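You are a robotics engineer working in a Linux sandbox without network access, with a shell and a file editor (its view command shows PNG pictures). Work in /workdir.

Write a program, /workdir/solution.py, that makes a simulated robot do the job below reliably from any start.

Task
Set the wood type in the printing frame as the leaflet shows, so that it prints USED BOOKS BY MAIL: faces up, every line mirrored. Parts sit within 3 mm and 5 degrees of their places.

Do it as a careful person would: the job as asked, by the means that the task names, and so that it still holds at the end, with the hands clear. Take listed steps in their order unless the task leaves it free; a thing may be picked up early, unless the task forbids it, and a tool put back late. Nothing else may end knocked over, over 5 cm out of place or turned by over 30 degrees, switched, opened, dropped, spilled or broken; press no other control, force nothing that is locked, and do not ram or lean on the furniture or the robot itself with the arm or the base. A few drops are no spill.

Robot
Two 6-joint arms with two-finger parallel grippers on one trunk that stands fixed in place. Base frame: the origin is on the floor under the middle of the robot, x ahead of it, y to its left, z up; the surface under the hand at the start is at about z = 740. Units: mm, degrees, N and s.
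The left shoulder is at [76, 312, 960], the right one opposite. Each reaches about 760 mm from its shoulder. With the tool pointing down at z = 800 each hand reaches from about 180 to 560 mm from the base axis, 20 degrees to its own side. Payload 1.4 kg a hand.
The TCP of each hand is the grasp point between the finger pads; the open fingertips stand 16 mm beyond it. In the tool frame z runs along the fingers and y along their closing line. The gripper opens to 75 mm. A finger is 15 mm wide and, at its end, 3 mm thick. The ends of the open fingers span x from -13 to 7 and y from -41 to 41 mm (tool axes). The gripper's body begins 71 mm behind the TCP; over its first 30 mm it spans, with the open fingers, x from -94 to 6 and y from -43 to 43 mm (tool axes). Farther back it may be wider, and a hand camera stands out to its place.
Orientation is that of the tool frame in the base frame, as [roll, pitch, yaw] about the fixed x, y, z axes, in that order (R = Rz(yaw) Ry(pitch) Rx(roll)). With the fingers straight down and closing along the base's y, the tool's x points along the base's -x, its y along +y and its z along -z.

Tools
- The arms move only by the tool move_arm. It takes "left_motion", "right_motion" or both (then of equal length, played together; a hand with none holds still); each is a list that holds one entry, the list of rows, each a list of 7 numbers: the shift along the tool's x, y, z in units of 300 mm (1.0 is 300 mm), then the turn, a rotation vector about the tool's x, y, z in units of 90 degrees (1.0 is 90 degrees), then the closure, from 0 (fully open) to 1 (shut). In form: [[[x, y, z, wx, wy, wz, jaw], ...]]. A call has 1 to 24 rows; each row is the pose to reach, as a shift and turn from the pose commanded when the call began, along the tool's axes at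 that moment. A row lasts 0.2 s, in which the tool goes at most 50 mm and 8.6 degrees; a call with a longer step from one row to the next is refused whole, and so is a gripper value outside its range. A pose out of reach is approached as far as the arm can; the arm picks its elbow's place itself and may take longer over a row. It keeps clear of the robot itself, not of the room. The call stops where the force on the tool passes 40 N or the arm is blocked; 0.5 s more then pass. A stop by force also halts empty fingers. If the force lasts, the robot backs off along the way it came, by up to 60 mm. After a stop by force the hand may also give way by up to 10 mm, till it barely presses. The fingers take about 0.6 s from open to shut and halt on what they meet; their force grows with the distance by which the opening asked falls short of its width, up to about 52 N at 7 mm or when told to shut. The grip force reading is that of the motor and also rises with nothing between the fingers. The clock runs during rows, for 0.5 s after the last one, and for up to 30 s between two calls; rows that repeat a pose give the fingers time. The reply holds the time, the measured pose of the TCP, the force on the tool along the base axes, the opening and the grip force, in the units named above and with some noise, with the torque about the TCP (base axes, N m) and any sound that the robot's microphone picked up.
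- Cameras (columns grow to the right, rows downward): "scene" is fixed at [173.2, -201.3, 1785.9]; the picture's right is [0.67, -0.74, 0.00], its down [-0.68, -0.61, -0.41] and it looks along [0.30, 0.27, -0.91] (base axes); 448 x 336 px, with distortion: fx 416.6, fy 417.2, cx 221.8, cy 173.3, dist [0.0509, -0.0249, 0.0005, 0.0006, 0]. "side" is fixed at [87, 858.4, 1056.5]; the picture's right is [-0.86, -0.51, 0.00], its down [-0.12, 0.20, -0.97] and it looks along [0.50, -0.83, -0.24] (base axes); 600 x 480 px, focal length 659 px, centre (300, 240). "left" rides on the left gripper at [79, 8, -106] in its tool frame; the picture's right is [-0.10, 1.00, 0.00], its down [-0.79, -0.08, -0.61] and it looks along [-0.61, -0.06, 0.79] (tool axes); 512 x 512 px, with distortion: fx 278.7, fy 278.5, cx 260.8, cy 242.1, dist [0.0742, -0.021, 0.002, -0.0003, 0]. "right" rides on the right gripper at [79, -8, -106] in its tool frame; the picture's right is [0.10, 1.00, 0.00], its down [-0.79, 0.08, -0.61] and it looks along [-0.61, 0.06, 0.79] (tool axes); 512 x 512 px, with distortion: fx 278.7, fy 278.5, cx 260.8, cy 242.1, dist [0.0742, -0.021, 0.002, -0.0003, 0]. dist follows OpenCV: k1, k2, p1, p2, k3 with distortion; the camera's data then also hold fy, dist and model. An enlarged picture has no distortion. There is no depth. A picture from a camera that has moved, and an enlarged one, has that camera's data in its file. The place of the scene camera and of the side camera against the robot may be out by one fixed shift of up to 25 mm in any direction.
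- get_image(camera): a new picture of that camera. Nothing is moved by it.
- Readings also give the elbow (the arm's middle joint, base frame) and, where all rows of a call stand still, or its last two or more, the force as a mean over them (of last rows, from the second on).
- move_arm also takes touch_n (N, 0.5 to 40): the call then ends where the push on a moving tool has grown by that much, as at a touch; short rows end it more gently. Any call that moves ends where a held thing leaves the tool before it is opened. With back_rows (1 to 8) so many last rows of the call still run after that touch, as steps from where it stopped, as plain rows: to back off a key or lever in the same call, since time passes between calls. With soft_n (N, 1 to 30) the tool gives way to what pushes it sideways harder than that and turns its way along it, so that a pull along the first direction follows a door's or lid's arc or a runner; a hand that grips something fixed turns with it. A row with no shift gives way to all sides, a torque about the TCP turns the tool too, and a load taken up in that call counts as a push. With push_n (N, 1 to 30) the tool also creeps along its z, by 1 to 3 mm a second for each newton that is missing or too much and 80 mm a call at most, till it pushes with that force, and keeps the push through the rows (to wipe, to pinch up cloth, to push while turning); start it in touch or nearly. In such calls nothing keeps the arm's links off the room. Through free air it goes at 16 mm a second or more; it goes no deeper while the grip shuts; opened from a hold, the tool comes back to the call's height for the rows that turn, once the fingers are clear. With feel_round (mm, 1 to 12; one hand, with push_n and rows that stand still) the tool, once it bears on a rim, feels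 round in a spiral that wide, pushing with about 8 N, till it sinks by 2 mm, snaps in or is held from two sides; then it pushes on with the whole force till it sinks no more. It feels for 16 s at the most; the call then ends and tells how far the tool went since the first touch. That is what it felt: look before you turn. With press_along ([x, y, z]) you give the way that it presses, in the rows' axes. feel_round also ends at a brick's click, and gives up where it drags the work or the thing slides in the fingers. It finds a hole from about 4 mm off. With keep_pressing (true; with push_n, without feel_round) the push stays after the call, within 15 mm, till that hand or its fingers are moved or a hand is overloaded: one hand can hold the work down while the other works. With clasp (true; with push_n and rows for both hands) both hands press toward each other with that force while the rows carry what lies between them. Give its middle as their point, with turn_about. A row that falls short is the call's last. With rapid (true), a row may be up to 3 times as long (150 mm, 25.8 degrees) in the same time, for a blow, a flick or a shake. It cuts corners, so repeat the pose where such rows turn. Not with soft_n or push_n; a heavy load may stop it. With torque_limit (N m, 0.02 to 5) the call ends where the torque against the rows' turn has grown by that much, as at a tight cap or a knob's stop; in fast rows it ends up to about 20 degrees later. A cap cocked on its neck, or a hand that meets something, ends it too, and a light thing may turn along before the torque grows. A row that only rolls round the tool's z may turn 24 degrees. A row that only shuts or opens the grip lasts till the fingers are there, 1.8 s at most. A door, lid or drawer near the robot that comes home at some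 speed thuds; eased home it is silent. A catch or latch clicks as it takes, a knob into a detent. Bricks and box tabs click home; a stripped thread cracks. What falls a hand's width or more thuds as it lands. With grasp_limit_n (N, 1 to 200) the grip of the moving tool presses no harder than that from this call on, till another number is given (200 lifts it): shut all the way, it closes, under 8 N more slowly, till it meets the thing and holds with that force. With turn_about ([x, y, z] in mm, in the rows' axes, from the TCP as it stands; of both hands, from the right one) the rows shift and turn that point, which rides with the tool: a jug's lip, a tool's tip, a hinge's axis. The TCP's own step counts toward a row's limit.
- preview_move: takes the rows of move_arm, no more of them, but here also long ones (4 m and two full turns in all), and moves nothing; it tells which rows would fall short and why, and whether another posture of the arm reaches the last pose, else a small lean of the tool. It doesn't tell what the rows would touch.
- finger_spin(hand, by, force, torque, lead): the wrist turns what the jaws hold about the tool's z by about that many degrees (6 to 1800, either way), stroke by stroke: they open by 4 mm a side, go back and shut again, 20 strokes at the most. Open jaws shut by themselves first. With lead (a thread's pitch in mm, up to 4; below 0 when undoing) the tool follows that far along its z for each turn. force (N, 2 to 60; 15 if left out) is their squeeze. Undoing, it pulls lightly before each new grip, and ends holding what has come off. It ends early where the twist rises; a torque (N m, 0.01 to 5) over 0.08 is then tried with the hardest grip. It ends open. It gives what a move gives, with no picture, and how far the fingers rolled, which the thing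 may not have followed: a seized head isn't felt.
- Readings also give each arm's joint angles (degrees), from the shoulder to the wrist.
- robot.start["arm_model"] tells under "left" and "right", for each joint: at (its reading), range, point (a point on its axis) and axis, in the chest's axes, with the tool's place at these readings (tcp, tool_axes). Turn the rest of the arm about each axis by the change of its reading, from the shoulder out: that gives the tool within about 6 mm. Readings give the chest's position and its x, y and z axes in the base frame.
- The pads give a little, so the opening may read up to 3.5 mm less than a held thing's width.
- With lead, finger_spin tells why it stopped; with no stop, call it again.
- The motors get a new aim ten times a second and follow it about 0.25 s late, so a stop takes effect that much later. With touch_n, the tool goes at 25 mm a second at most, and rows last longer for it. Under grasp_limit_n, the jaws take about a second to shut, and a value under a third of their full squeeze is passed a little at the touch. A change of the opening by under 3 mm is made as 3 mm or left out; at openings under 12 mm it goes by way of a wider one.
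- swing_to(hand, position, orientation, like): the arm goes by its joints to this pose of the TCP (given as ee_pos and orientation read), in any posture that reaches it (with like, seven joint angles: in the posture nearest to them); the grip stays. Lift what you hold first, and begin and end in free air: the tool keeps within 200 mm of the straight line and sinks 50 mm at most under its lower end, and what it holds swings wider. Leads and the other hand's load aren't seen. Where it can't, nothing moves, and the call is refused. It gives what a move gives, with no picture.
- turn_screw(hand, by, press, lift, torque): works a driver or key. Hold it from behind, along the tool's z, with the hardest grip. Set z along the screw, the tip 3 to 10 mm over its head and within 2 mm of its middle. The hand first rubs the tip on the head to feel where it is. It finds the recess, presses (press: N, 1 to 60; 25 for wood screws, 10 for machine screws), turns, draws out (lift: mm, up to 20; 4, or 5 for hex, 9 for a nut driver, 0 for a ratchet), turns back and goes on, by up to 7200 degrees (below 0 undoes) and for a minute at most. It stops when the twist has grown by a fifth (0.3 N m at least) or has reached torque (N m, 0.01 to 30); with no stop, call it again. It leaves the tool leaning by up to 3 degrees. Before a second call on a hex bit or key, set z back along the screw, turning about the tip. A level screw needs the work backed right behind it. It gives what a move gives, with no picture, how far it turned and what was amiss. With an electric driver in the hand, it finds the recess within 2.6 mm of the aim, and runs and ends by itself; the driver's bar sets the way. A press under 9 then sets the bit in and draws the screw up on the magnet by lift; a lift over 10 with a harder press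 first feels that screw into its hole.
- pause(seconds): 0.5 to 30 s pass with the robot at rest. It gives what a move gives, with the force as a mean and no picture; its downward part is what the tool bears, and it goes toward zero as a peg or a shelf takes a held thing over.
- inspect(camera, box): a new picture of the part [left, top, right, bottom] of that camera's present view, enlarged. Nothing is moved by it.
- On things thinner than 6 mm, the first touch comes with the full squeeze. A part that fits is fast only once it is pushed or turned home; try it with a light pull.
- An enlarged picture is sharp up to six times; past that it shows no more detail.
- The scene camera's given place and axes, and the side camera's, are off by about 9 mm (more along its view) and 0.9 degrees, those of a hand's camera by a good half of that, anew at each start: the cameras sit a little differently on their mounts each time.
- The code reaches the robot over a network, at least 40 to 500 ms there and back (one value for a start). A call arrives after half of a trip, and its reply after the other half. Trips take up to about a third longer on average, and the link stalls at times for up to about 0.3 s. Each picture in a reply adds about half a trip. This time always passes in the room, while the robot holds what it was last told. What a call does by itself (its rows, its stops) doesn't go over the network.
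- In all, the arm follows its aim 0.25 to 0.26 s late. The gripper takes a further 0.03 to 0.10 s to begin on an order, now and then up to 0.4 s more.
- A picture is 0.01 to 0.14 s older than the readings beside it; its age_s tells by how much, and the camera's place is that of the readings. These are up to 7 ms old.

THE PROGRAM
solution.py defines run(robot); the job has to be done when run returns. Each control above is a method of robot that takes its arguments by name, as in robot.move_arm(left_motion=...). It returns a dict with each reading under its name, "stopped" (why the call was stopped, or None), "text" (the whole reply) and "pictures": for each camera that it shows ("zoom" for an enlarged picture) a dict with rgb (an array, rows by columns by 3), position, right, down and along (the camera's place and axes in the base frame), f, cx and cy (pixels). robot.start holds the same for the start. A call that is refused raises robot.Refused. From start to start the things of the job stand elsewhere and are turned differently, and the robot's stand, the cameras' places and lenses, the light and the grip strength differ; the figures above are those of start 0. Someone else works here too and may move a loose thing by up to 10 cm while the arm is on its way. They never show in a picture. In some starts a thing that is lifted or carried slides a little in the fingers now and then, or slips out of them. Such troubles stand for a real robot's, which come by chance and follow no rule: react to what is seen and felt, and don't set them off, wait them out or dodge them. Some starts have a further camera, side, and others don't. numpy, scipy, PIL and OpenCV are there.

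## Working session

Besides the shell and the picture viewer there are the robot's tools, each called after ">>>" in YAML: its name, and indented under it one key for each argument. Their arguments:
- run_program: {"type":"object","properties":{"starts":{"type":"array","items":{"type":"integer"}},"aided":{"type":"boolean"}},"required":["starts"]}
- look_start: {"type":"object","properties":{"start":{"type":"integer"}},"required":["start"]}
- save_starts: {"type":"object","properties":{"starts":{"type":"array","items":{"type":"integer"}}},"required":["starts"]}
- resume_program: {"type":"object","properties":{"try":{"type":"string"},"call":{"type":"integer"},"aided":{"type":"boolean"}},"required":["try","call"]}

Start 0 reads:
clock: 0.0
left_ee_pos: [249.1, 476.6, 1014.4]
left_orientation: [179.6, 0.0, -179.9]
left_wrist_force: [-0.3, -0.4, -0.5]
left_wrist_torque: [0.01, 0.01, 0.05]
left_width: 75.0
left_gripper_force: 0.1
left_joint angles: [-37.0, 4.6, 0.0, 92.0, 83.2, 90.3, -36.9]
left_elbow: [93.0, 324.9, 1223.1]
right_ee_pos: [273.3, -449.3, 960.7]
right_orientation: [-179.4, 0.0, 179.8]
right_wrist_force: [-0.1, -0.1, -0.5]
right_wrist_torque: [-0.02, 0.0, -0.01]
right_width: 75.0
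right_gripper_force: 0.1
right_joint angles: [-29.8, 5.5, 0.0, 103.3, 70.9, 90.5, -29.6]
right_elbow: [98.9, -321.9, 1222.9]
chest position: [-0.0, 0.2, 959.9]
chest axes: [[1.0, -0.0004, 0.0], [0.0004, 1.0, 0.0], [0.0, 0.0, 1.0]]
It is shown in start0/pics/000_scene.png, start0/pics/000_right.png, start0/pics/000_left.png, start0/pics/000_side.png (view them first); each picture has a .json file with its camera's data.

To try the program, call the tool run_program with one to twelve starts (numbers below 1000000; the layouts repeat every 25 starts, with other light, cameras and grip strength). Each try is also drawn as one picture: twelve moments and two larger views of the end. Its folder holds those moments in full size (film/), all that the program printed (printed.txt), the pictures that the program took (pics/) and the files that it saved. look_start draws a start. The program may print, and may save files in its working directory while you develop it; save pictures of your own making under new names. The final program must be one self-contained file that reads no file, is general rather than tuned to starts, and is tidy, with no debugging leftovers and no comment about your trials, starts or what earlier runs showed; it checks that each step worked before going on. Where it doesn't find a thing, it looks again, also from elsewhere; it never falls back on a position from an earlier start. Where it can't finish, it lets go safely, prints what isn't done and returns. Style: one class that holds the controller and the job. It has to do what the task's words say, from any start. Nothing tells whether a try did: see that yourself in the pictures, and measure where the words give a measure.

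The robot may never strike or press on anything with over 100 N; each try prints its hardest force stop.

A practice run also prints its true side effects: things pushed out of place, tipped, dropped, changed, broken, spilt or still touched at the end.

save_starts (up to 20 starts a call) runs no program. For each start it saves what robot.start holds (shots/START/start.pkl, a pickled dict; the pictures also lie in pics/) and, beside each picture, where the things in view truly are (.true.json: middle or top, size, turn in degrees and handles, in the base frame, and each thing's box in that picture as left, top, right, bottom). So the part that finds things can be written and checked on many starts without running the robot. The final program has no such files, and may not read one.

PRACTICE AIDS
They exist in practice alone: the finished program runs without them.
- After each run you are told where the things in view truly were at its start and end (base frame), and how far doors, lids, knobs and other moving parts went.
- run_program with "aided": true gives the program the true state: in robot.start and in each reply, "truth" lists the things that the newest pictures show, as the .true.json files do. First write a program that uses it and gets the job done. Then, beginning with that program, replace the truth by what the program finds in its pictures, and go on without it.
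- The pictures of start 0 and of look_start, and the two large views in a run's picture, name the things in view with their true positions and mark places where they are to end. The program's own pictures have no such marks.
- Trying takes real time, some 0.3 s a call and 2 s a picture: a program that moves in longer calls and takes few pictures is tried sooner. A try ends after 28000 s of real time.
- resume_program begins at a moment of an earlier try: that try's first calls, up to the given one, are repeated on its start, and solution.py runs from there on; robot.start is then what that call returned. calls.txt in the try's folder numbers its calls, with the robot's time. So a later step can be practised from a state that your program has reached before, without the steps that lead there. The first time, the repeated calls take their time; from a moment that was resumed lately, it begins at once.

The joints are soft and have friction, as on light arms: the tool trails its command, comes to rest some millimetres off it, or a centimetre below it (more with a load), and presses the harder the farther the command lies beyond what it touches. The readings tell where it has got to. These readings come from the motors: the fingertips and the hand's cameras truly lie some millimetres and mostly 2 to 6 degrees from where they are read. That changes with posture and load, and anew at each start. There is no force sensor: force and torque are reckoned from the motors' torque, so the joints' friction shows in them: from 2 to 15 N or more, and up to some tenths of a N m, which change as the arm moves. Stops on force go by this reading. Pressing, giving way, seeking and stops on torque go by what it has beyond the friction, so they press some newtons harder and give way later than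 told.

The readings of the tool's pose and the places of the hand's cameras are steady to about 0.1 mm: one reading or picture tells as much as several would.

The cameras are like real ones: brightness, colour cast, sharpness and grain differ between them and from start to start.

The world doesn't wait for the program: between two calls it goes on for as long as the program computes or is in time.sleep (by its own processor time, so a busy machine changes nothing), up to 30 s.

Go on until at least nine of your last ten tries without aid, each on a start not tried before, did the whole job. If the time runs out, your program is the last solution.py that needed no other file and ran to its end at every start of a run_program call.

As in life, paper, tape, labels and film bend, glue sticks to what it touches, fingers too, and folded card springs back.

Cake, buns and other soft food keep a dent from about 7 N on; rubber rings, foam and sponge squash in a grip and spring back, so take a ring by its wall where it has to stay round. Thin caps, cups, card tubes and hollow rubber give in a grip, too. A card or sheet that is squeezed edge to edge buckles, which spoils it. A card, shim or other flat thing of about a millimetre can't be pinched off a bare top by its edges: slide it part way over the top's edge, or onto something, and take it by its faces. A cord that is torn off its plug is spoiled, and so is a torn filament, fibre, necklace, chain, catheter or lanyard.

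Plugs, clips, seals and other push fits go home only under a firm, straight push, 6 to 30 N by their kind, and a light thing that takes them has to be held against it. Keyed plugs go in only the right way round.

```bash
cd /workdir; ls -laR . | head -50; cat start0/pics/*.json; nproc; python3 -V; pip list 2>/dev/null
```

```text
.:
total 16
drwxr-xr-x  4 agent agent 4096 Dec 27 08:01 .
drwxr-xr-x 22 root  root  4096 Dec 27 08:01 ..
drwxr-xr-x  2 agent agent 4096 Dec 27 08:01 pics
drwxr-xr-x  3 agent agent 4096 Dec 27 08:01 start0

./pics:
total 8
drwxr-xr-x 2 agent agent 4096 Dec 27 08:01 .
drwxr-xr-x 4 agent agent 4096 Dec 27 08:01 ..

./start0:
total 12
drwxr-xr-x 3 agent agent 4096 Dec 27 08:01 .
drwxr-xr-x 4 agent agent 4096 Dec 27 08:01 ..
drwxr-xr-x 2 agent agent 4096 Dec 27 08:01 pics

./start0/pics:
total 1544
drwxr-xr-x 2 agent agent   4096 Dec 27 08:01 .
drwxr-xr-x 3 agent agent   4096 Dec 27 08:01 ..
-rw-r--r-- 1 agent agent    274 Jan  1  1970 000_left.json
-rw-r--r-- 1 agent agent 382437 Jan  1  1970 000_left.png
-rw-r--r-- 1 agent agent    275 Jan  1  1970 000_right.json
-rw-r--r-- 1 agent agent 402447 Jan  1  1970 000_right.png
-rw-r--r-- 1 agent agent    272 Jan  1  1970 000_scene.json
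-rw-r--r-- 1 agent agent 269348 Jan  1  1970 000_scene.png
-rw-r--r-- 1 agent agent    194 Jan  1  1970 000_side.json
-rw-r--r-- 1 agent agent 494789 Jan  1  1970 000_side.png
{"position": [170.0, 483.2, 1120.7], "right": [0.0959, 0.9954, 0.0099], "down": [0.7864, -0.0818, 0.6122], "along": [0.6102, -0.0509, -0.7906], "f": 278.7, "cx": 260.8, "cy": 242.1, "fy": 278.5, "dist": [0.0742, -0.021, 0.002, -0.0003, 0], "model": "radial", "age_s": 0.025}{"position": [194.3, -456.5, 1066.7], "right": [-0.0938, 0.9955, -0.0087], "down": [0.7867, 0.0795, 0.6121], "along": [0.6102, 0.0506, -0.7907], "f": 278.7, "cx": 260.8, "cy": 242.1, "fy": 278.5, "dist": [0.0742, -0.021, 0.002, -0.0003, 0], "model": "radial", "age_s": 0.029}{"position": [173.2, -201.3, 1785.9], "right": [0.669, -0.7432, 0.0], "down": [-0.6781, -0.6104, -0.4093], "along": [0.3042, 0.2739, -0.9124], "f": 416.6, "cx": 221.8, "cy": 173.3, "fy": 417.2, "dist": [0.0509, -0.0249, 0.0005, 0.0006, 0], "model": "radial", "age_s": 0.1}{"position": [87.0, 858.4, 1056.5], "right": [-0.8582, -0.5133, 0.0], "down": [-0.122, 0.204, -0.9713], "along": [0.4985, -0.8336, -0.2377], "f": 659.4, "cx": 300.0, "cy": 240.0, "age_s": 0.099}2
Python 3.13.15
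```

View /workdir/start0/pics/000_scene.png

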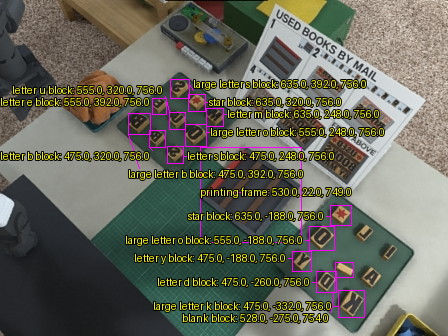

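View /workdir/start0/pics/000_right.png

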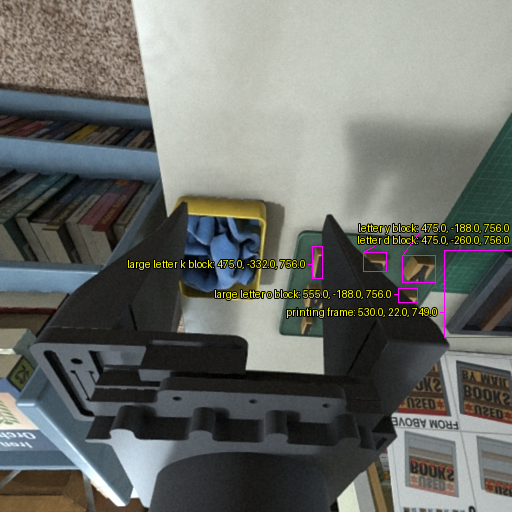

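View /workdir/start0/pics/000_left.png

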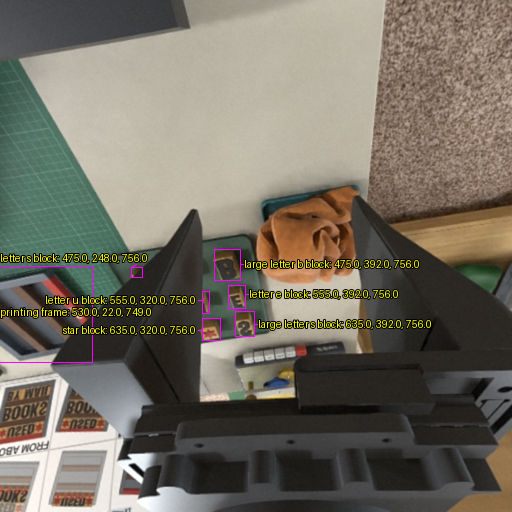

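View /workdir/start0/pics/000_side.png

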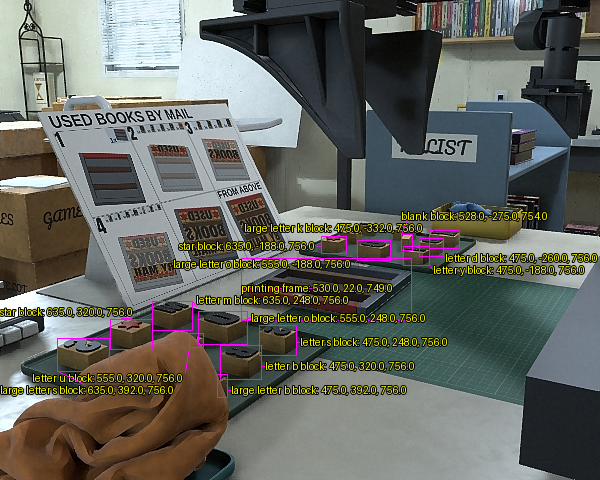

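>>> save_starts:
  starts: [0,1,2,3,4,5,6,7,8,9,10,11]

```text
shots/0: start.pkl, pics/000_scene.true.json, pics/000_right.true.json, pics/000_left.true.json, pics/000_side.true.json
shots/1: start.pkl, pics/000_scene.true.json, pics/000_right.true.json, pics/000_left.true.json, pics/000_side.true.json
shots/2: start.pkl, pics/000_scene.true.json, pics/000_right.true.json, pics/000_left.true.json, pics/000_side.true.json
shots/3: start.pkl, pics/000_scene.true.json, pics/000_right.true.json, pics/000_left.true.json, pics/000_side.true.json
shots/4: start.pkl, pics/000_scene.true.json, pics/000_right.true.json, pics/000_left.true.json, pics/000_side.true.json
shots/5: start.pkl, pics/000_scene.true.json, pics/000_right.true.json, pics/000_left.true.json, pics/000_side.true.json
shots/6: start.pkl, pics/000_scene.true.json, pics/000_right.true.json, pics/000_left.true.json, pics/000_side.true.json
shots/7: start.pkl, pics/000_scene.true.json, pics/000_right.true.json, pics/000_left.true.json, pics/000_side.true.json
shots/8: start.pkl, pics/000_scene.true.json, pics/000_right.true.json, pics/000_left.true.json, pics/000_side.true.json
shots/9: start.pkl, pics/000_scene.true.json, pics/000_right.true.json, pics/000_left.true.json, pics/000_side.true.json
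shots/10: start.pkl, pics/000_scene.true.json, pics/000_right.true.json, pics/000_left.true.json, pics/000_side.true.json
shots/11: start.pkl, pics/000_scene.true.json, pics/000_right.true.json, pics/000_left.true.json, pics/000_side.true.json
```

```bash
cd /workdir; ls -R shots | head -40; python3 -c "
import numpy, scipy, cv2, PIL
print(numpy.__version__, scipy.__version__, cv2.__version__, PIL.__version__)"; free -g; python3 -c "import torch" ; python3 -c "import sklearn"; python3 -c "import matplotlib"; which gcc g++ cc
```

```text
shots:
0
1
10
11
2
3
4
5
6
7
8
9

shots/0:
pics
start.pkl

shots/0/pics:
000_left.json
000_left.png
000_left.true.json
000_right.json
000_right.png
000_right.true.json
000_scene.json
000_scene.png
000_scene.true.json
000_side.json
000_side.png
000_side.true.json

shots/1:
pics
start.pkl

shots/1/pics:
000_left.json
000_left.png
000_left.true.json
2.3.5 1.16.1 4.12.0 12.3.0
               total        used        free      shared  buff/cache   available
Mem:               3           0           3           0           0           3
Swap:              0           0           0Traceback (most recent call last):
  File "<string>", line 1, in <module>
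    import torch
ModuleNotFoundError: No module named 'torch'
Traceback (most recent call last):
  File "<string>", line 1, in <module>
    import sklearn
ModuleNotFoundError: No module named 'sklearn'
Traceback (most recent call last):
  File "<string>", line 1, in <module>
    import matplotlib
ModuleNotFoundError: No module named 'matplotlib'
which: no gcc in (/usr/local/sbin:/usr/local/bin:/usr/sbin:/usr/bin:/sbin:/bin)
which: no g++ in (/usr/local/sbin:/usr/local/bin:/usr/sbin:/usr/bin:/sbin:/bin)
which: no cc in (/usr/local/sbin:/usr/local/bin:/usr/sbin:/usr/bin:/sbin:/bin)
```

```bash
cd /workdir; cat shots/0/pics/000_scene.true.json; echo; python3 -c "
import pickle, numpy as np
s=pickle.load(open('shots/0/start.pkl','rb'))
def show(k,v,ind=0):
    if isinstance(v,dict):
        print(' '*ind,k,':')
        for a,b in v.items(): show(a,b,ind+2)
    elif isinstance(v,np.ndarray) and v.size>20: print(' '*ind,k,v.shape,v.dtype)
    else: print(' '*ind,k,repr(v))
show('s',s)
"
```

```text
{"time_s": 0.0, "things": [{"name": "printing frame", "centre": [530.0, 22.0, 749.0], "size": [194.0, 182.0, 19.0], "yaw": 3.0, "tilt": 0, "foot_top_z": [740.0, 759.0], "box": [200, 147, 301, 242]}, {"name": "star block", "centre": [635.0, 320.0, 756.0], "size": [32.0, 36.0, 23.0], "yaw": -89.0, "tilt": 0, "foot_top_z": [744.0, 767.0], "box": [188, 94, 205, 111]}, {"name": "letter u block", "centre": [555.0, 320.0, 756.0], "size": [28.0, 36.0, 23.0], "yaw": -91.0, "tilt": 0, "foot_top_z": [744.0, 767.0], "box": [169, 112, 185, 129]}, {"name": "letter s block", "centre": [475.0, 248.0, 756.0], "size": [24.0, 36.0, 23.0], "yaw": -90.0, "tilt": 0, "foot_top_z": [744.0, 767.0], "box": [167, 146, 183, 163]}, {"name": "letter e block", "centre": [555.0, 392.0, 756.0], "size": [21.0, 36.0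, 23.0], "yaw": -88.0, "tilt": 0, "foot_top_z": [744.0, 767.0], "box": [152, 98, 166, 114]}, {"name": "letter d block", "centre": [475.0, -260.0, 756.0], "size": [27.0, 36.0, 23.0], "yaw": -89.0, "tilt": 0, "foot_top_z": [744.0, 767.0], "box": [316, 271, 336, 292]}, {"name": "star block", "centre": [635.0, -188.0, 756.0], "size": [32.0, 36.0, 23.0], "yaw": -89.0, "tilt": 0, "foot_top_z": [744.0, 767.0], "box": [330, 205, 351, 225]}, {"name": "large letter b block", "centre": [475.0, 392.0, 756.0], "size": [32.0, 48.0, 23.0], "yaw": -87.0, "tilt": 0, "foot_top_z": [744.0, 767.0], "box": [128, 113, 150, 134]}, {"name": "large letter o block", "centre": [555.0, -188.0, 756.0], "size": [35.0, 48.0, 23.0], "yaw": -94.0, "tilt": 0, "foot_top_z": [744.0, 767.0], "box": [309, 226, 334, 250]}, {"name": "large letter o block", "centre": [555.0, 248.0, 756.0], "size": [35.0, 48.0, 23.0], "yaw": -95.0, "tilt": 0, "foot_top_z": [744.0, 767.0], "box": [185, 124, 206, 146]}, {"name": "large letter k block", "centre": [475.0, -332.0, 756.0], "size": [33.0, 48.0, 23.0], "yaw": -86.0, "tilt": 0, "foot_top_z": [744.0, 767.0], "box": [338, 290, 364, 317]}, {"name": "large letter s block", "centre": [635.0, 392.0, 756.0], "size": [29.0, 48.0, 23.0], "yaw": -89.0, "tilt": 0, "foot_top_z": [744.0, 767.0], "box": [170, 79, 189, 98]}, {"name": "letter b block", "centre": [475.0, 320.0, 756.0], "size": [25.0, 36.0, 23.0], "yaw": -87.0, "tilt": 0, "foot_top_z": [744.0, 767.0], "box": [149, 130, 165, 147]}, {"name": "letter y block", "centre": [475.0, -188.0, 756.0], "size": [26.0, 36.0, 23.0], "yaw": -92.0, "tilt": 0, "foot_top_z": [744.0, 767.0], "box": [292, 251, 311, 271]}, {"name": "blank block", "centre": [528.0, -275.0, 754.0], "size": [15.0, 36.0, 20.0], "yaw": 12.0, "tilt": 0, "foot_top_z":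 [744.0, 764.0], "box": [335, 262, 353, 277]}, {"name": "letter m block", "centre": [635.0, 248.0, 756.0], "size": [34.0, 36.0, 23.0], "yaw": -93.0, "tilt": 0, "foot_top_z": [744.0, 767.0], "box": [206, 108, 223, 126]}]}
 s :
   stopped None
   text 'clock: 0.0\nleft_ee_pos: [249.1, 476.6, 1014.4]\nleft_orientation: [179.6, 0.0, -179.9]\nleft_wrist_force: [-0.3, -0.4, -0.5]\nleft_wrist_torque: [0.01, 0.01, 0.05]\nleft_width: 75.0\nleft_gripper_force: 0.1\nleft_joint angles: [-37.0, 4.6, 0.0, 92.0, 83.2, 90.3, -36.9]\nleft_elbow: [93.0, 324.9, 1223.1]\nright_ee_pos: [273.3, -449.3, 960.7]\nright_orientation: [-179.4, 0.0, 179.8]\nright_wrist_force: [-0.1, -0.1, -0.5]\nright_wrist_torque: [-0.02, 0.0, -0.01]\nright_width: 75.0\nright_gripper_force: 0.1\nright_joint angles: [-29.8, 5.5, 0.0, 103.3, 70.9, 90.5, -29.6]\nright_elbow: [98.9, -321.9, 1222.9]\nchest position: [-0.0, 0.2, 959.9]\nchest axes: [[1.0, -0.0004, 0.0], [0.0004, 1.0, 0.0], [0.0, 0.0, 1.0]]'
   clock 0.0
   left_ee_pos [249.1, 476.6, 1014.4]
   left_orientation [179.6, 0.0, -179.9]
   left_wrist_force [-0.3, -0.4, -0.5]
   left_wrist_torque [0.01, 0.01, 0.05]
   left_width 75.0
   left_gripper_force 0.1
   left_joint angles [-37.0, 4.6, 0.0, 92.0, 83.2, 90.3, -36.9]
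   left_elbow [93.0, 324.9, 1223.1]
   right_ee_pos [273.3, -449.3, 960.7]
   right_orientation [-179.4, 0.0, 179.8]
   right_wrist_force [-0.1, -0.1, -0.5]
   right_wrist_torque [-0.02, 0.0, -0.01]
   right_width 75.0
   right_gripper_force 0.1
   right_joint angles [-29.8, 5.5, 0.0, 103.3, 70.9, 90.5, -29.6]
   right_elbow [98.9, -321.9, 1222.9]
   chest position [-0.0, 0.2, 959.9]
   chest axes [[1.0, -0.0004, 0.0], [0.0004, 1.0, 0.0], [0.0, 0.0, 1.0]]
   pictures :
     scene :
       position array([ 173.2, -201.3, 1785.9])
       right array([ 0.669 , -0.7432,  0.    ])
       down array([-0.6781, -0.6104, -0.4093])
       along array([ 0.3042,  0.2739, -0.9124])
       f 416.6
       cx 221.8
       cy 173.3
       fy 417.2
       dist array([ 0.0509, -0.0249,  0.0005,  0.0006,  0.    ])
       model 'radial'
       age_s 0.1
       rgb (336, 448, 3) uint8
     right :
       position array([ 194.3, -456.5, 1066.7])
       right array([-0.0938,  0.9955, -0.0087])
       down array([0.7867, 0.0795, 0.6121])
       along array([ 0.6102,  0.0506, -0.7907])
       f 278.7
       cx 260.8
       cy 242.1
       fy 278.5
       dist array([ 0.0742, -0.021 ,  0.002 , -0.0003,  0.    ])
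       model 'radial'
       age_s 0.029
       rgb (512, 512, 3) uint8
     left :
       position array([ 170. ,  483.2, 1120.7])
       right array([0.0959, 0.9954, 0.0099])
       down array([ 0.7864, -0.0818,  0.6122])
       along array([ 0.6102, -0.0509, -0.7906])
       f 278.7
       cx 260.8
       cy 242.1
       fy 278.5
       dist array([ 0.0742, -0.021 ,  0.002 , -0.0003,  0.    ])
       model 'radial'
       age_s 0.025
       rgb (512, 512, 3) uint8
     side :
       position array([  87. ,  858.4, 1056.5])
       right array([-0.8582, -0.5133,  0.    ])
       down array([-0.122 ,  0.204 , -0.9713])
       along array([ 0.4985, -0.8336, -0.2377])
       f 659.4
       cx 300.0
       cy 240.0
       age_s 0.099
       rgb (480, 600, 3) uint8
   arm_model :
     left :
       at [-36.99, 4.56, 0.0, 91.99, 83.17, 90.33, -36.86]
       range [[-148.0, 173.0], [-88.0, 118.0], [0.0, 0.0], [2.0, 175.0], [-88.0, 88.0], [2.0, 178.0], [-118.0, 118.0]]
       point [[60.0, 300.0, -40.9], [76.0, 312.0, 0.0], [76.0, 312.0, 0.0], [92.7, 324.6, 263.2], [292.6, 475.2, 294.8], [324.4, 499.2, 221.0], [292.9, 475.7, 185.5]]
       axis [[0.0, 0.0, -1.0], [-0.6017, 0.7987, 0.0], [0.0, 0.0, 0.0], [-0.6017, 0.7987, 0.0], [-0.6017, 0.7987, 0.0], [0.7987, 0.6017, 0.0048], [-0.0004, -0.0075, 1.0]]
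       slides [False, False, False, False, False, False, False]
       tcp [248.9, 476.6, 54.5]
       tool_axes [[-1.0, -0.0023, -0.0004], [-0.0023, 1.0, 0.0075], [0.0004, 0.0075, -1.0]]
     right :
       at [-29.81, 5.46, 0.0, 103.33, 70.9, 90.54, -29.63]
       range [[-148.0, 173.0], [-88.0, 118.0], [0.0, 0.0], [2.0, 175.0], [-88.0, 88.0], [2.0, 178.0], [-118.0, 118.0]]
       point [[60.0, -300.0, -40.9], [77.4, -309.9, 0.0], [77.4, -309.9, 0.0], [99.2, -322.4, 262.8], [317.2, -447.3, 240.7], [351.8, -467.2, 166.9], [317.5, -447.9, 131.4]]
       axis [[0.0, 0.0, 1.0], [0.4972, 0.8676, 0.0], [0.0, 0.0, 0.0], [0.4972, 0.8676, 0.0], [0.4972, 0.8676, 0.0], [-0.8676, 0.4972, -0.0054], [0.0, -0.0108, -0.9999]]
       slides [False, False, False, False, False, False, False]
       tcp [273.5, -449.2, 0.4]
       tool_axes [[-1.0, 0.0033, 0.0], [0.0033, 0.9999, -0.0108], [0.0, -0.0108, -0.9999]]
```

```bash
cd /workdir; mkdir -p tmp; python3 -c "
import cv2, numpy as np
ims=[cv2.imread(f'shots/{i}/pics/000_scene.png') for i in range(12)]
print([i.shape for i in ims])
rows=[np.hstack(ims[i*3:i*3+3]) for i in range(4)]
cv2.imwrite('tmp/scenes.png',np.vstack(rows))
"
```

```text
[(336, 448, 3), (336, 448, 3), (336, 448, 3), (336, 448, 3), (336, 448, 3), (336, 448, 3), (336, 448, 3), (336, 448, 3), (336, 448, 3), (336, 448, 3), (336, 448, 3), (336, 448, 3)]
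```

View /workdir/tmp/scenes.png

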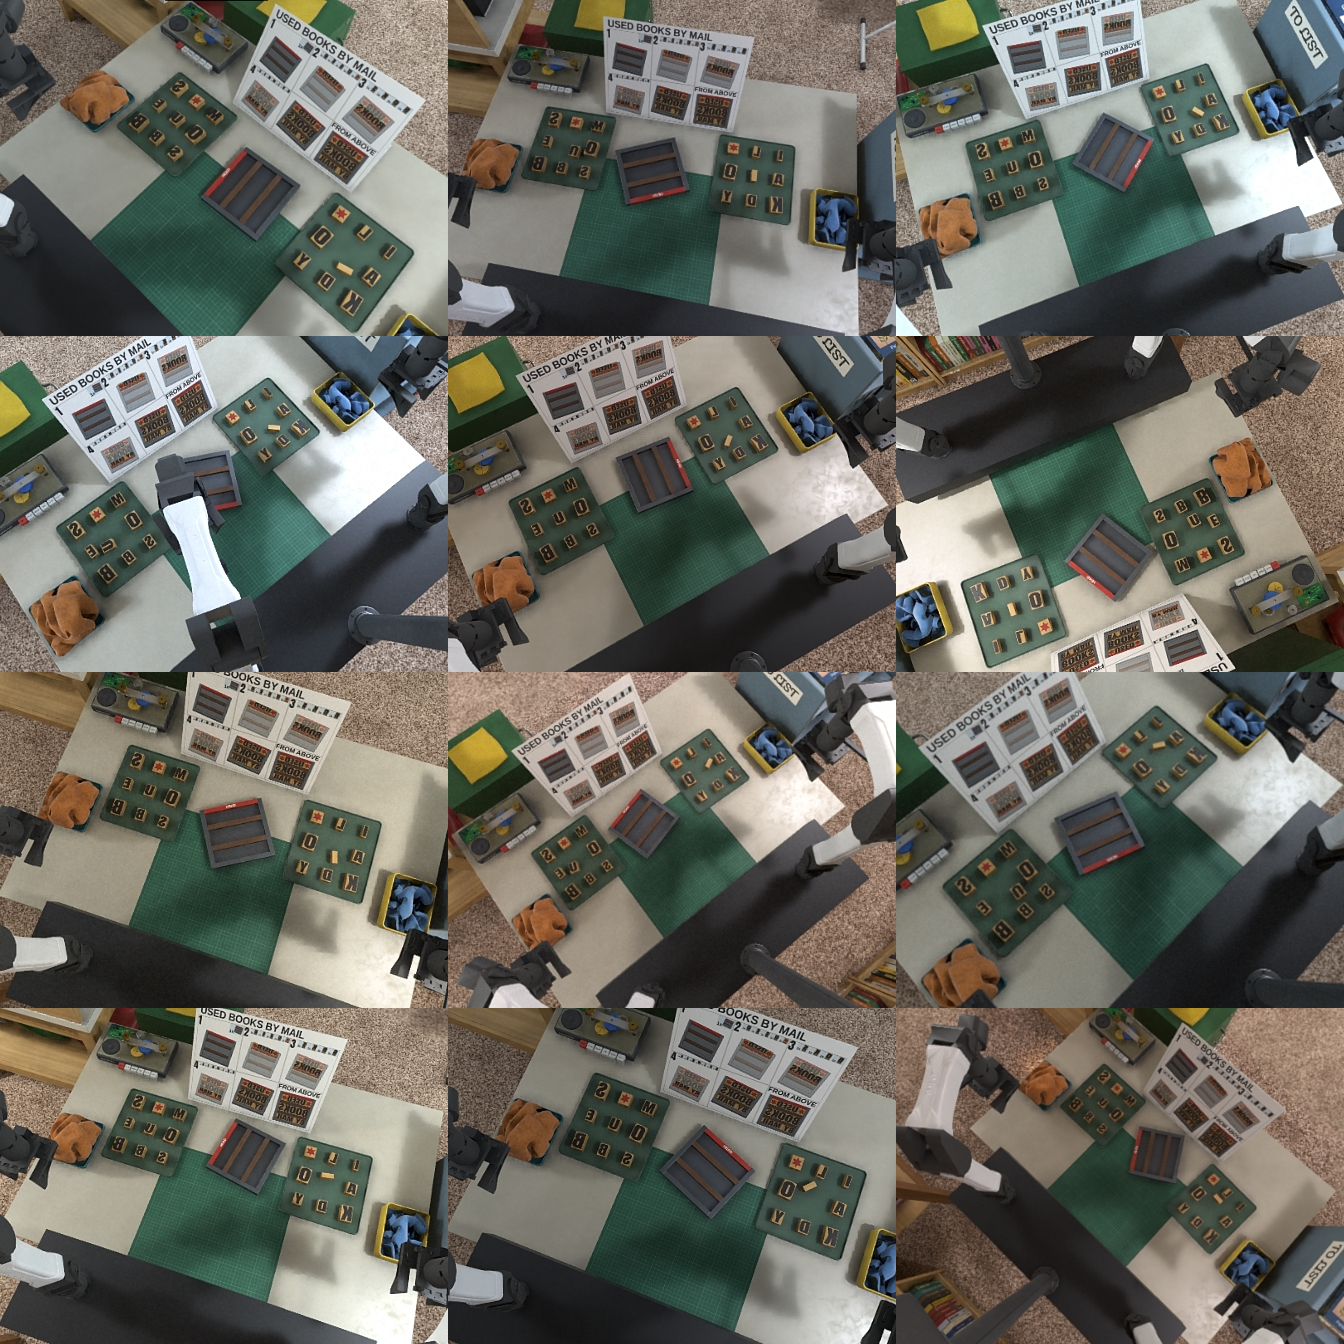

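```bash
cd /workdir; cat > solution.py <<'E'
import cv2, numpy as np
def run(robot):
    print([a for a in dir(robot) if not a.startswith('__')])
    print(robot.start.get('truth'))
    for box in ([230,0,430,200],[245,25,320,100],[290,55,365,130],[335,85,410,160],[225,65,300,140],[265,95,340,170],[305,125,385,200],[195,140,305,250],[110,65,240,185],[270,185,420,335]):
        r=robot.inspect(camera='scene',box=box)
        p=r['pictures']['zoom']
        print(r['text'], p['rgb'].shape,{k:v for k,v in p.items() if k!='rgb'})
    for box in ([30,90,300,320],[50,120,150,220],[110,110,210,210],[170,110,270,210],[90,200,190,300],[150,190,250,290],[210,180,310,280]):
        r=robot.inspect(camera='side',box=box)
        p=r['pictures']['zoom']
        print(r['text'], p['rgb'].shape,{k:v for k,v in p.items() if k!='rgb'})
E
python3 - <<'E'
import json,glob
for i in range(12):
    T={}
    for f in glob.glob(f'/workdir/shots/{i}/pics/*.true.json'):
        for t in json.load(open(f))['things']:
            T[(t['name'],tuple(t['centre']))]=t
    print('--',i)
    for k,t in sorted(T.items()):
        print('  ',t['name'],t['centre'],t['size'],t['yaw'],t['tilt'])
    if i>3: break
E
```

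```text
-- 0
   blank block [528.0, -275.0, 754.0] [15.0, 36.0, 20.0] 12.0 0
   large letter b block [475.0, 392.0, 756.0] [32.0, 48.0, 23.0] -87.0 0
   large letter k block [475.0, -332.0, 756.0] [33.0, 48.0, 23.0] -86.0 0
   large letter o block [555.0, -188.0, 756.0] [35.0, 48.0, 23.0] -94.0 0
   large letter o block [555.0, 248.0, 756.0] [35.0, 48.0, 23.0] -95.0 0
   large letter s block [635.0, 392.0, 756.0] [29.0, 48.0, 23.0] -89.0 0
   letter b block [475.0, 320.0, 756.0] [25.0, 36.0, 23.0] -87.0 0
   letter d block [475.0, -260.0, 756.0] [27.0, 36.0, 23.0] -89.0 0
   letter e block [555.0, 392.0, 756.0] [21.0, 36.0, 23.0] -88.0 0
   letter m block [635.0, 248.0, 756.0] [34.0, 36.0, 23.0] -93.0 0
   letter s block [475.0, 248.0, 756.0] [24.0, 36.0, 23.0] -90.0 0
   letter u block [555.0, 320.0, 756.0] [28.0, 36.0, 23.0] -91.0 0
   letter y block [475.0, -188.0, 756.0] [26.0, 36.0, 23.0] -92.0 0
   printing frame [530.0, 22.0, 749.0] [194.0, 182.0, 19.0] 3.0 0
   star block [635.0, -188.0, 756.0] [32.0, 36.0, 23.0] -89.0 0
   star block [635.0, 320.0, 756.0] [32.0, 36.0, 23.0] -89.0 0
-- 1
   blank block [555.0, -210.0, 754.0] [15.0, 36.0, 20.0] -89.0 0
   large letter b block [475.0, 442.0, 756.0] [32.0, 48.0, 23.0] -87.0 0
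   large letter k block [475.0, -282.0, 756.0] [33.0, 48.0, 23.0] -86.0 0
   large letter o block [555.0, -138.0, 756.0] [35.0, 48.0, 23.0] -94.0 0
   large letter o block [555.0, 298.0, 756.0] [35.0, 48.0, 23.0] -95.0 0
   large letter s block [635.0, 442.0, 756.0] [29.0, 48.0, 23.0] -89.0 0
   letter b block [475.0, 370.0, 756.0] [25.0, 36.0, 23.0] -87.0 0
   letter d block [475.0, -210.0, 756.0] [27.0, 36.0, 23.0] -88.0 0
   letter e block [555.0, 442.0, 756.0] [21.0, 36.0, 23.0] -88.0 0
   letter m block [635.0, 298.0, 756.0] [34.0, 36.0, 23.0] -93.0 0
   letter s block [475.0, 298.0, 756.0] [24.0, 36.0, 23.0] -90.0 0
   letter u block [536.0, 348.0, 756.0] [28.0, 36.0, 23.0] 88.0 0
   letter y block [475.0, -138.0, 756.0] [26.0, 36.0, 23.0] -92.0 0
   printing frame [520.0, 99.0, 749.0] [194.0, 182.0, 19.0] 114.0 0
   star block [635.0, -138.0, 756.0] [32.0, 36.0, 23.0] -89.0 0
   star block [635.0, 370.0, 756.0] [32.0, 36.0, 23.0] -89.0 0
-- 2
   blank block [531.0, -327.0, 754.0] [15.0, 36.0, 20.0] -54.0 0
   large letter b block [475.0, 342.0, 756.0] [32.0, 48.0, 23.0] -87.0 0
   large letter k block [475.0, -382.0, 756.0] [33.0, 48.0, 23.0] -86.0 0
   large letter o block [555.0, -238.0, 756.0] [35.0, 48.0, 23.0] -94.0 0
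   large letter o block [555.0, 198.0, 756.0] [35.0, 48.0, 23.0] -95.0 0
   large letter s block [635.0, 342.0, 756.0] [29.0, 48.0, 23.0] -89.0 0
   letter b block [475.0, 270.0, 756.0] [25.0, 36.0, 23.0] -87.0 0
   letter d block [475.0, -310.0, 756.0] [27.0, 36.0, 23.0] -89.0 0
   letter e block [555.0, 342.0, 756.0] [21.0, 36.0, 23.0] -88.0 0
   letter m block [635.0, 198.0, 756.0] [34.0, 36.0, 23.0] -93.0 0
   letter s block [475.0, 198.0, 756.0] [24.0, 36.0, 23.0] -90.0 0
   letter u block [555.0, 270.0, 756.0] [28.0, 36.0, 23.0] -91.0 0
   letter y block [475.0, -238.0, 756.0] [26.0, 36.0, 23.0] -92.0 0
   printing frame [501.0, -35.0, 749.0] [194.0, 182.0, 19.0] 131.0 0
   star block [635.0, -238.0, 756.0] [32.0, 36.0, 23.0] -89.0 0
   star block [635.0, 270.0, 756.0] [32.0, 36.0, 23.0] -89.0 0
-- 3
   blank block [526.0, -217.0, 754.0] [15.0, 36.0, 20.0] 136.0 0
   large letter b block [470.0, 441.0, 756.0] [32.0, 48.0, 23.0] -86.0 0
   large letter k block [475.0, -282.0, 756.0] [33.0, 48.0, 23.0] -86.0 0
   large letter o block [552.0, 298.0, 756.0] [35.0, 48.0, 23.0] -94.0 0
   large letter o block [555.0, -138.0, 756.0] [35.0, 48.0, 23.0] -94.0 0
   large letter s block [630.0, 443.0, 756.0] [29.0, 48.0, 23.0] -88.0 0
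   letter b block [471.0, 369.0, 756.0] [25.0, 36.0, 23.0] -87.0 0
   letter d block [475.0, -210.0, 756.0] [27.0, 36.0, 23.0] -89.0 0
   letter e block [550.0, 442.0, 756.0] [21.0, 36.0, 23.0] -87.0 0
   letter m block [632.0, 299.0, 756.0] [34.0, 36.0, 23.0] -92.0 0
   letter s block [472.0, 297.0, 756.0] [24.0, 36.0, 23.0] -90.0 0
   letter u block [535.0, 397.0, 756.0] [28.0, 36.0, 23.0] -9.0 0
   letter y block [475.0, -138.0, 756.0] [26.0, 36.0, 23.0] -92.0 0
   printing frame [518.0, 66.0, 749.0] [194.0, 182.0, 19.0] 64.0 0
   star block [631.0, 371.0, 756.0] [32.0, 36.0, 23.0] -88.0 0
   star block [635.0, -138.0, 756.0] [32.0, 36.0, 23.0] -89.0 0
-- 4
   blank block [526.0, -300.0, 754.0] [15.0, 36.0, 20.0] 40.0 0
   large letter b block [475.0, 342.0, 756.0] [32.0, 48.0, 23.0] -87.0 0
   large letter k block [475.0, -382.0, 756.0] [33.0, 48.0, 23.0] -86.0 0
   large letter o block [555.0, -238.0, 756.0] [35.0, 48.0, 23.0] -94.0 0
   large letter o block [555.0, 198.0, 756.0] [35.0, 48.0, 23.0] -95.0 0
   large letter s block [635.0, 342.0, 756.0] [29.0, 48.0, 23.0] -89.0 0
   letter b block [475.0, 270.0, 756.0] [25.0, 36.0, 23.0] -87.0 0
   letter d block [475.0, -310.0, 756.0] [27.0, 36.0, 23.0] -89.0 0
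   letter e block [555.0, 342.0, 756.0] [21.0, 36.0, 23.0] -88.0 0
   letter m block [635.0, 198.0, 756.0] [34.0, 36.0, 23.0] -93.0 0
   letter s block [475.0, 198.0, 756.0] [24.0, 36.0, 23.0] -90.0 0
   letter u block [555.0, 270.0, 756.0] [28.0, 36.0, 23.0] -91.0 0
   letter y block [475.0, -238.0, 756.0] [26.0, 36.0, 23.0] -92.0 0
   printing frame [544.0, -45.0, 749.0] [194.0, 182.0, 19.0] 174.0 0
   star block [635.0, -238.0, 756.0] [32.0, 36.0, 23.0] -89.0 0
   star block [635.0, 270.0, 756.0] [32.0, 36.0, 23.0] -89.0 0
```

>>> run_program:
  starts: [0]
  aided: true

```text
start 0: the program ran to its end; ended at 4 s after 17 calls; force stops 0; side effects: none; picture: runs/002_start0/film.png
truly, at the start (base frame, mm): printing frame middle [530.0, 22.0, 749.0], turned 3.0 degrees; star block middle [635.0, 320.0, 756.0], turned -89.0 degrees; letter u block middle [555.0, 320.0, 756.0], turned -91.0 degrees; letter s block middle [475.0, 248.0, 756.0], turned -90.0 degrees; letter e block middle [555.0, 392.0, 756.0], turned -88.0 degrees; letter d block middle [475.0, -260.0, 756.0], turned -89.0 degrees; star block middle [635.0, -188.0, 756.0], turned -89.0 degrees; large letter b block middle [475.0, 392.0, 756.0], turned -87.0 degrees; large letter o block middle [555.0, -188.0, 756.0], turned -94.0 degrees; large letter o block middle [555.0, 248.0, 756.0], turned -95.0 degrees; large letter k block middle [475.0, -332.0, 756.0], turned -86.0 degrees; large letter s block middle [635.0, 392.0, 756.0], turned -89.0 degrees; letter b block middle [475.0, 320.0, 756.0], turned -87.0 degrees; letter y block middle [475.0, -188.0, 756.0], turned -92.0 degrees; blank block middle [528.0, -275.0, 754.0], turned 12.0 degrees; letter m block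 middle [635.0, 248.0, 756.0], turned -93.0 degrees
truly, at the end (base frame, mm): printing frame middle [530.0, 22.0, 749.0], turned 3.0 degrees; star block middle [635.0, 320.0, 756.0], turned -89.0 degrees; letter u block middle [555.0, 320.0, 756.0], turned -91.0 degrees; letter s block middle [475.0, 248.0, 756.0], turned -90.0 degrees; letter e block middle [555.0, 392.0, 756.0], turned -88.0 degrees; letter d block middle [475.0, -260.0, 756.0], turned -89.0 degrees; star block middle [635.0, -188.0, 756.0], turned -89.0 degrees; large letter b block middle [475.0, 392.0, 756.0], turned -87.0 degrees; large letter o block middle [555.0, -188.0, 756.0], turned -94.0 degrees; large letter o block middle [555.0, 248.0, 756.0], turned -95.0 degrees; large letter k block middle [475.0, -332.0, 756.0], turned -86.0 degrees; large letter s block middle [635.0, 392.0, 756.0], turned -89.0 degrees; letter b block middle [475.0, 320.0, 756.0], turned -87.0 degrees; letter y block middle [475.0, -188.0, 756.0], turned -92.0 degrees; blank block middle [528.0, -275.0, 754.0], turned 12.0 degrees; letter m block middle [635.0, 248.0, 756.0], turned -93.0 degrees
': array([-0.6781, -0.6104, -0.4093]), 'along': array([ 0.3042,  0.2739, -0.9124]), 'f': 1160.0, 'cx': 353.7, 'cy': 300.1, 'age_s': 0.082}
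2.24 times; it has an f, cx and cy of its own (333, 448, 3) {'position': array([ 173.2, -201.3, 1785.9]), 'right': array([ 0.669 , -0.7432,  0.    ]), 'down': array([-0.6781, -0.6104, -0.4093]), 'along': array([ 0.3042,  0.2739, -0.9124]), 'f': 932.6, 'cx': -49.1, 'cy': -25.8, 'age_s': 0.045}
2.09 times; it has an f, cx and cy of its own (480, 600, 3) {'position': array([  87. ,  858.4, 1056.5]), 'right': array([-0.8582, -0.5133,  0.    ]), 'down': array([-0.122 ,  0.204 , -0.9713]), 'along': array([ 0.4985, -0.8336, -0.2377]), 'f': 1376.1, 'cx': 581.7, 'cy': 313.0, 'age_s': 0.055}
4.80 times; it has an f, cx and cy of its own (480, 600, 3) {'position': array([  87. ,  858.4, 1056.5]), 'right': array([-0.8582, -0.5133,  0.    ]), 'down': array([-0.122 ,  0.204 , -0.9713]), 'along': array([ 0.4985, -0.8336, -0.2377]), 'f': 3165.1, 'cx': 1260.0, 'cy': 576.0, 'age_s': 0.083}
4.80 times; it has an f, cx and cy of its own (480, 600, 3) {'position': array([  87. ,  858.4, 1056.5]), 'right': array([-0.8582, -0.5133,  0.    ]), 'down': array([-0.122 ,  0.204 , -0.9713]), 'along': array([ 0.4985, -0.8336, -0.2377]), 'f': 3165.1, 'cx': 972.0, 'cy': 624.0, 'age_s': 0.083}
4.80 times; it has an f, cx and cy of its own (480, 600, 3) {'position': array([  87. ,  858.4, 1056.5]), 'right': array([-0.8582, -0.5133,  0.    ]), 'down': array([-0.122 ,  0.204 , -0.9713]), 'along': array([ 0.4985, -0.8336, -0.2377]), 'f': 3165.1, 'cx': 684.0, 'cy': 624.0, 'age_s': 0.094}
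4.80 times; it has an f, cx and cy of its own (480, 600, 3) {'position': array([  87. ,  858.4, 1056.5]), 'right': array([-0.8582, -0.5133,  0.    ]), 'down': array([-0.122 ,  0.204 , -0.9713]), 'along': array([ 0.4985, -0.8336, -0.2377]), 'f': 3165.1, 'cx': 1068.0, 'cy': 192.0, 'age_s': 0.048}
4.80 times; it has an f, cx and cy of its own (480, 600, 3) {'position': array([  87. ,  858.4, 1056.5]), 'right': array([-0.8582, -0.5133,  0.    ]), 'down': array([-0.122 ,  0.204 , -0.9713]), 'along': array([ 0.4985, -0.8336, -0.2377]), 'f': 3165.1, 'cx': 780.0, 'cy': 240.0, 'age_s': 0.048}
4.80 times; it has an f, cx and cy of its own (480, 600, 3) {'position': array([  87. ,  858.4, 1056.5]), 'right': array([-0.8582, -0.5133,  0.    ]), 'down': array([-0.122 ,  0.204 , -0.9713]), 'along': array([ 0.4985, -0.8336, -0.2377]), 'f': 3165.1, 'cx': 492.0, 'cy': 288.0, 'age_s': 0.105}
```

>>> look_start:
  start: 1

```text
clock: 0.0
left_ee_pos: [229.4, 501.9, 960.9]
left_orientation: [179.5, -0.1, -179.8]
left_wrist_force: [1.0, -0.8, -0.2]
left_wrist_torque: [-0.02, -0.02, 0.02]
left_width: 74.9
left_gripper_force: 0.1
left_joint angles: [-43.2, 4.7, 0.0, 104.1, 71.0, 90.4, -43.1]
left_elbow: [89.9, 328.0, 1223.0]
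right_ee_pos: [288.8, -424.5, 961.0]
right_orientation: [-179.6, 0.0, 179.8]
right_wrist_force: [0.0, 0.5, 0.1]
right_wrist_torque: [-0.01, 0.0, 0.0]
right_width: 74.9
right_gripper_force: 0.0
right_joint angles: [-24.4, 6.0, 0.0, 102.6, 71.2, 90.4, -24.2]
right_elbow: [104.0, -320.1, 1223.1]
chest position: [-0.0, -0.1, 959.8]
chest axes: [[1.0, 0.0, 0.0], [0.0, 1.0, 0.0], [0.0, 0.0, 1.0]]
pictures: runs/003_start1/pics/000_scene.png, runs/003_start1/pics/000_right.png, runs/003_start1/pics/000_left.png, runs/003_start1/pics/000_side.png
```

```bash
cd /workdir; ls -R runs/002_start0 runs/003_start1; head -c 3000 runs/002_start0/printed.txt; cat runs/002_start0/calls.txt
```

```text
runs/002_start0:
calls.txt
film
film.png
pics
printed.txt
solution.py

runs/002_start0/film:
00_0s.png
01_0s.png
02_0s.png
03_0s.png
04_0s.png
05_0s.png
06_4s.png
07_4s.png
08_4s.png
09_4s.png
10_4s.png
11_4s.png

runs/002_start0/pics:
000_left.json
000_left.png
000_right.json
000_right.png
000_scene.json
000_scene.png
000_side.json
000_side.png
001_zoom.json
001_zoom.png
002_zoom.json
002_zoom.png
003_zoom.json
003_zoom.png
004_zoom.json
004_zoom.png
005_zoom.json
005_zoom.png
006_zoom.json
006_zoom.png
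007_zoom.json
007_zoom.png
008_zoom.json
008_zoom.png
009_zoom.json
009_zoom.png
010_zoom.json
010_zoom.png
011_zoom.json
011_zoom.png
012_zoom.json
012_zoom.png
013_zoom.json
013_zoom.png
014_zoom.json
014_zoom.png
015_zoom.json
015_zoom.png
016_zoom.json
016_zoom.png
017_zoom.json
017_zoom.png

runs/003_start1:
pics

runs/003_start1/pics:
000_left.json
000_left.png
000_right.json
000_right.png
000_scene.json
000_scene.png
000_side.json
000_side.png
['Refused', '_answer', '_n', 'start']
[{'name': 'printing frame', 'centre': [530.0, 22.0, 749.0], 'size': [194.0, 182.0, 19.0], 'yaw': 3.0, 'tilt': 0, 'foot_top_z': [740.0, 759.0]}, {'name': 'star block', 'centre': [635.0, 320.0, 756.0], 'size': [32.0, 36.0, 23.0], 'yaw': -89.0, 'tilt': 0, 'foot_top_z': [744.0, 767.0]}, {'name': 'letter u block', 'centre': [555.0, 320.0, 756.0], 'size': [28.0, 36.0, 23.0], 'yaw': -91.0, 'tilt': 0, 'foot_top_z': [744.0, 767.0]}, {'name': 'letter s block', 'centre': [475.0, 248.0, 756.0], 'size': [24.0, 36.0, 23.0], 'yaw': -90.0, 'tilt': 0, 'foot_top_z': [744.0, 767.0]}, {'name': 'letter e block', 'centre': [555.0, 392.0, 756.0], 'size': [21.0, 36.0, 23.0], 'yaw': -88.0, 'tilt': 0, 'foot_top_z': [744.0, 767.0]}, {'name': 'letter d block', 'centre': [475.0, -260.0, 756.0], 'size': [27.0, 36.0, 23.0], 'yaw': -89.0, 'tilt': 0, 'foot_top_z': [744.0, 767.0]}, {'name': 'star block', 'centre': [635.0, -188.0, 756.0], 'size': [32.0, 36.0, 23.0], 'yaw': -89.0, 'tilt': 0, 'foot_top_z': [744.0, 767.0]}, {'name': 'large letter b block', 'centre': [475.0, 392.0, 756.0], 'size': [32.0, 48.0, 23.0], 'yaw': -87.0, 'tilt': 0, 'foot_top_z': [744.0, 767.0]}, {'name': 'large letter o block', 'centre': [555.0, -188.0, 756.0], 'size': [35.0, 48.0, 23.0], 'yaw': -94.0, 'tilt': 0, 'foot_top_z': [744.0, 767.0]}, {'name':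 'large letter o block', 'centre': [555.0, 248.0, 756.0], 'size': [35.0, 48.0, 23.0], 'yaw': -95.0, 'tilt': 0, 'foot_top_z': [744.0, 767.0]}, {'name': 'large letter k block', 'centre': [475.0, -332.0, 756.0], 'size': [33.0, 48.0, 23.0], 'yaw': -86.0, 'tilt': 0, 'foot_top_z': [744.0, 767.0]}, {'name': 'large letter s block', 'centre': [635.0, 392.0, 756.0], 'size': [29.0, 48.0, 23.0], 'yaw': -89.0, 'tilt': 0, 'foot_top_z': [744.0, 767.0]}, {'name': 'letter b block', 'centre': [475.0, 320.0, 756.0], 'size': [25.0, 36.0, 23.0], 'yaw': -87.0, 'tilt': 0, 'foot_top_z': [744.0, 767.0]}, {'name': 'letter y block', 'centre': [475.0, -188.0, 756.0], 'size': [26.0, 36.0, 23.0], 'yaw': -92.0, 'tilt': 0, 'foot_top_z': [744.0, 767.0]}, {'name': 'blank block', 'centre': [528.0, -275.0, 754.0], 'size': [15.0, 36.0, 20.0], 'yaw': 12.0, 'tilt': 0, 'foot_top_z': [744.0, 764.0]}, {'name': 'letter m block', 'centre': [635.0, 248.0, 756.0], 'size': [34.0, 36.0, 23.0], 'yaw': -93.0, 'tilt': 0, 'foot_top_z': [744.0, 767.0]}]
1.68 times; it has an f, cx and cy of its own (333, 448, 3) {'position': array([ 173.2, -201.3, 1785.9]), 'right': array([ 0.669 , -0.7432,  0.    ]), 'down': array([-0.6781, -0.6104, -0.4093]), 'along': array([ 0.3042,  0.2739, -0.9124]), 'f': 699.0, 'cx': 60.1, 'cy': 288.0, 'age_s': 0.077}
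4.47 times; it has an f, cx and cy of its own (333, 448, 3) {'position': array([ 173.2, -201.3, 1785.9]), 'right': array([ 0.669 , -0.7432,  0.    ]), 'down': array([-0.6781, -0.6104, -0.4093]), 'along': array([ 0.3042,  0.2739, -0.9124]), 'f': 1864.2, 'cx': -46.3, 'cy': 658.9, 'age_s': 0.068}
4.47 times; it has an f, cx and cy of its own 1 0.1 s inspect
2 0.3 s inspect
3 0.5 s inspect
4 0.7 s inspect
5 0.9 s inspect
6 1.1 s inspect
7 1.3 s inspect
8 1.5 s inspect
9 1.9 s inspect
10 2.1 s inspect
11 2.4 s inspect
12 2.7 s inspect
13 2.9 s inspect
14 3.1 s inspect
15 3.3 s inspect
16 3.5 s inspect
17 3.7 s inspect
```

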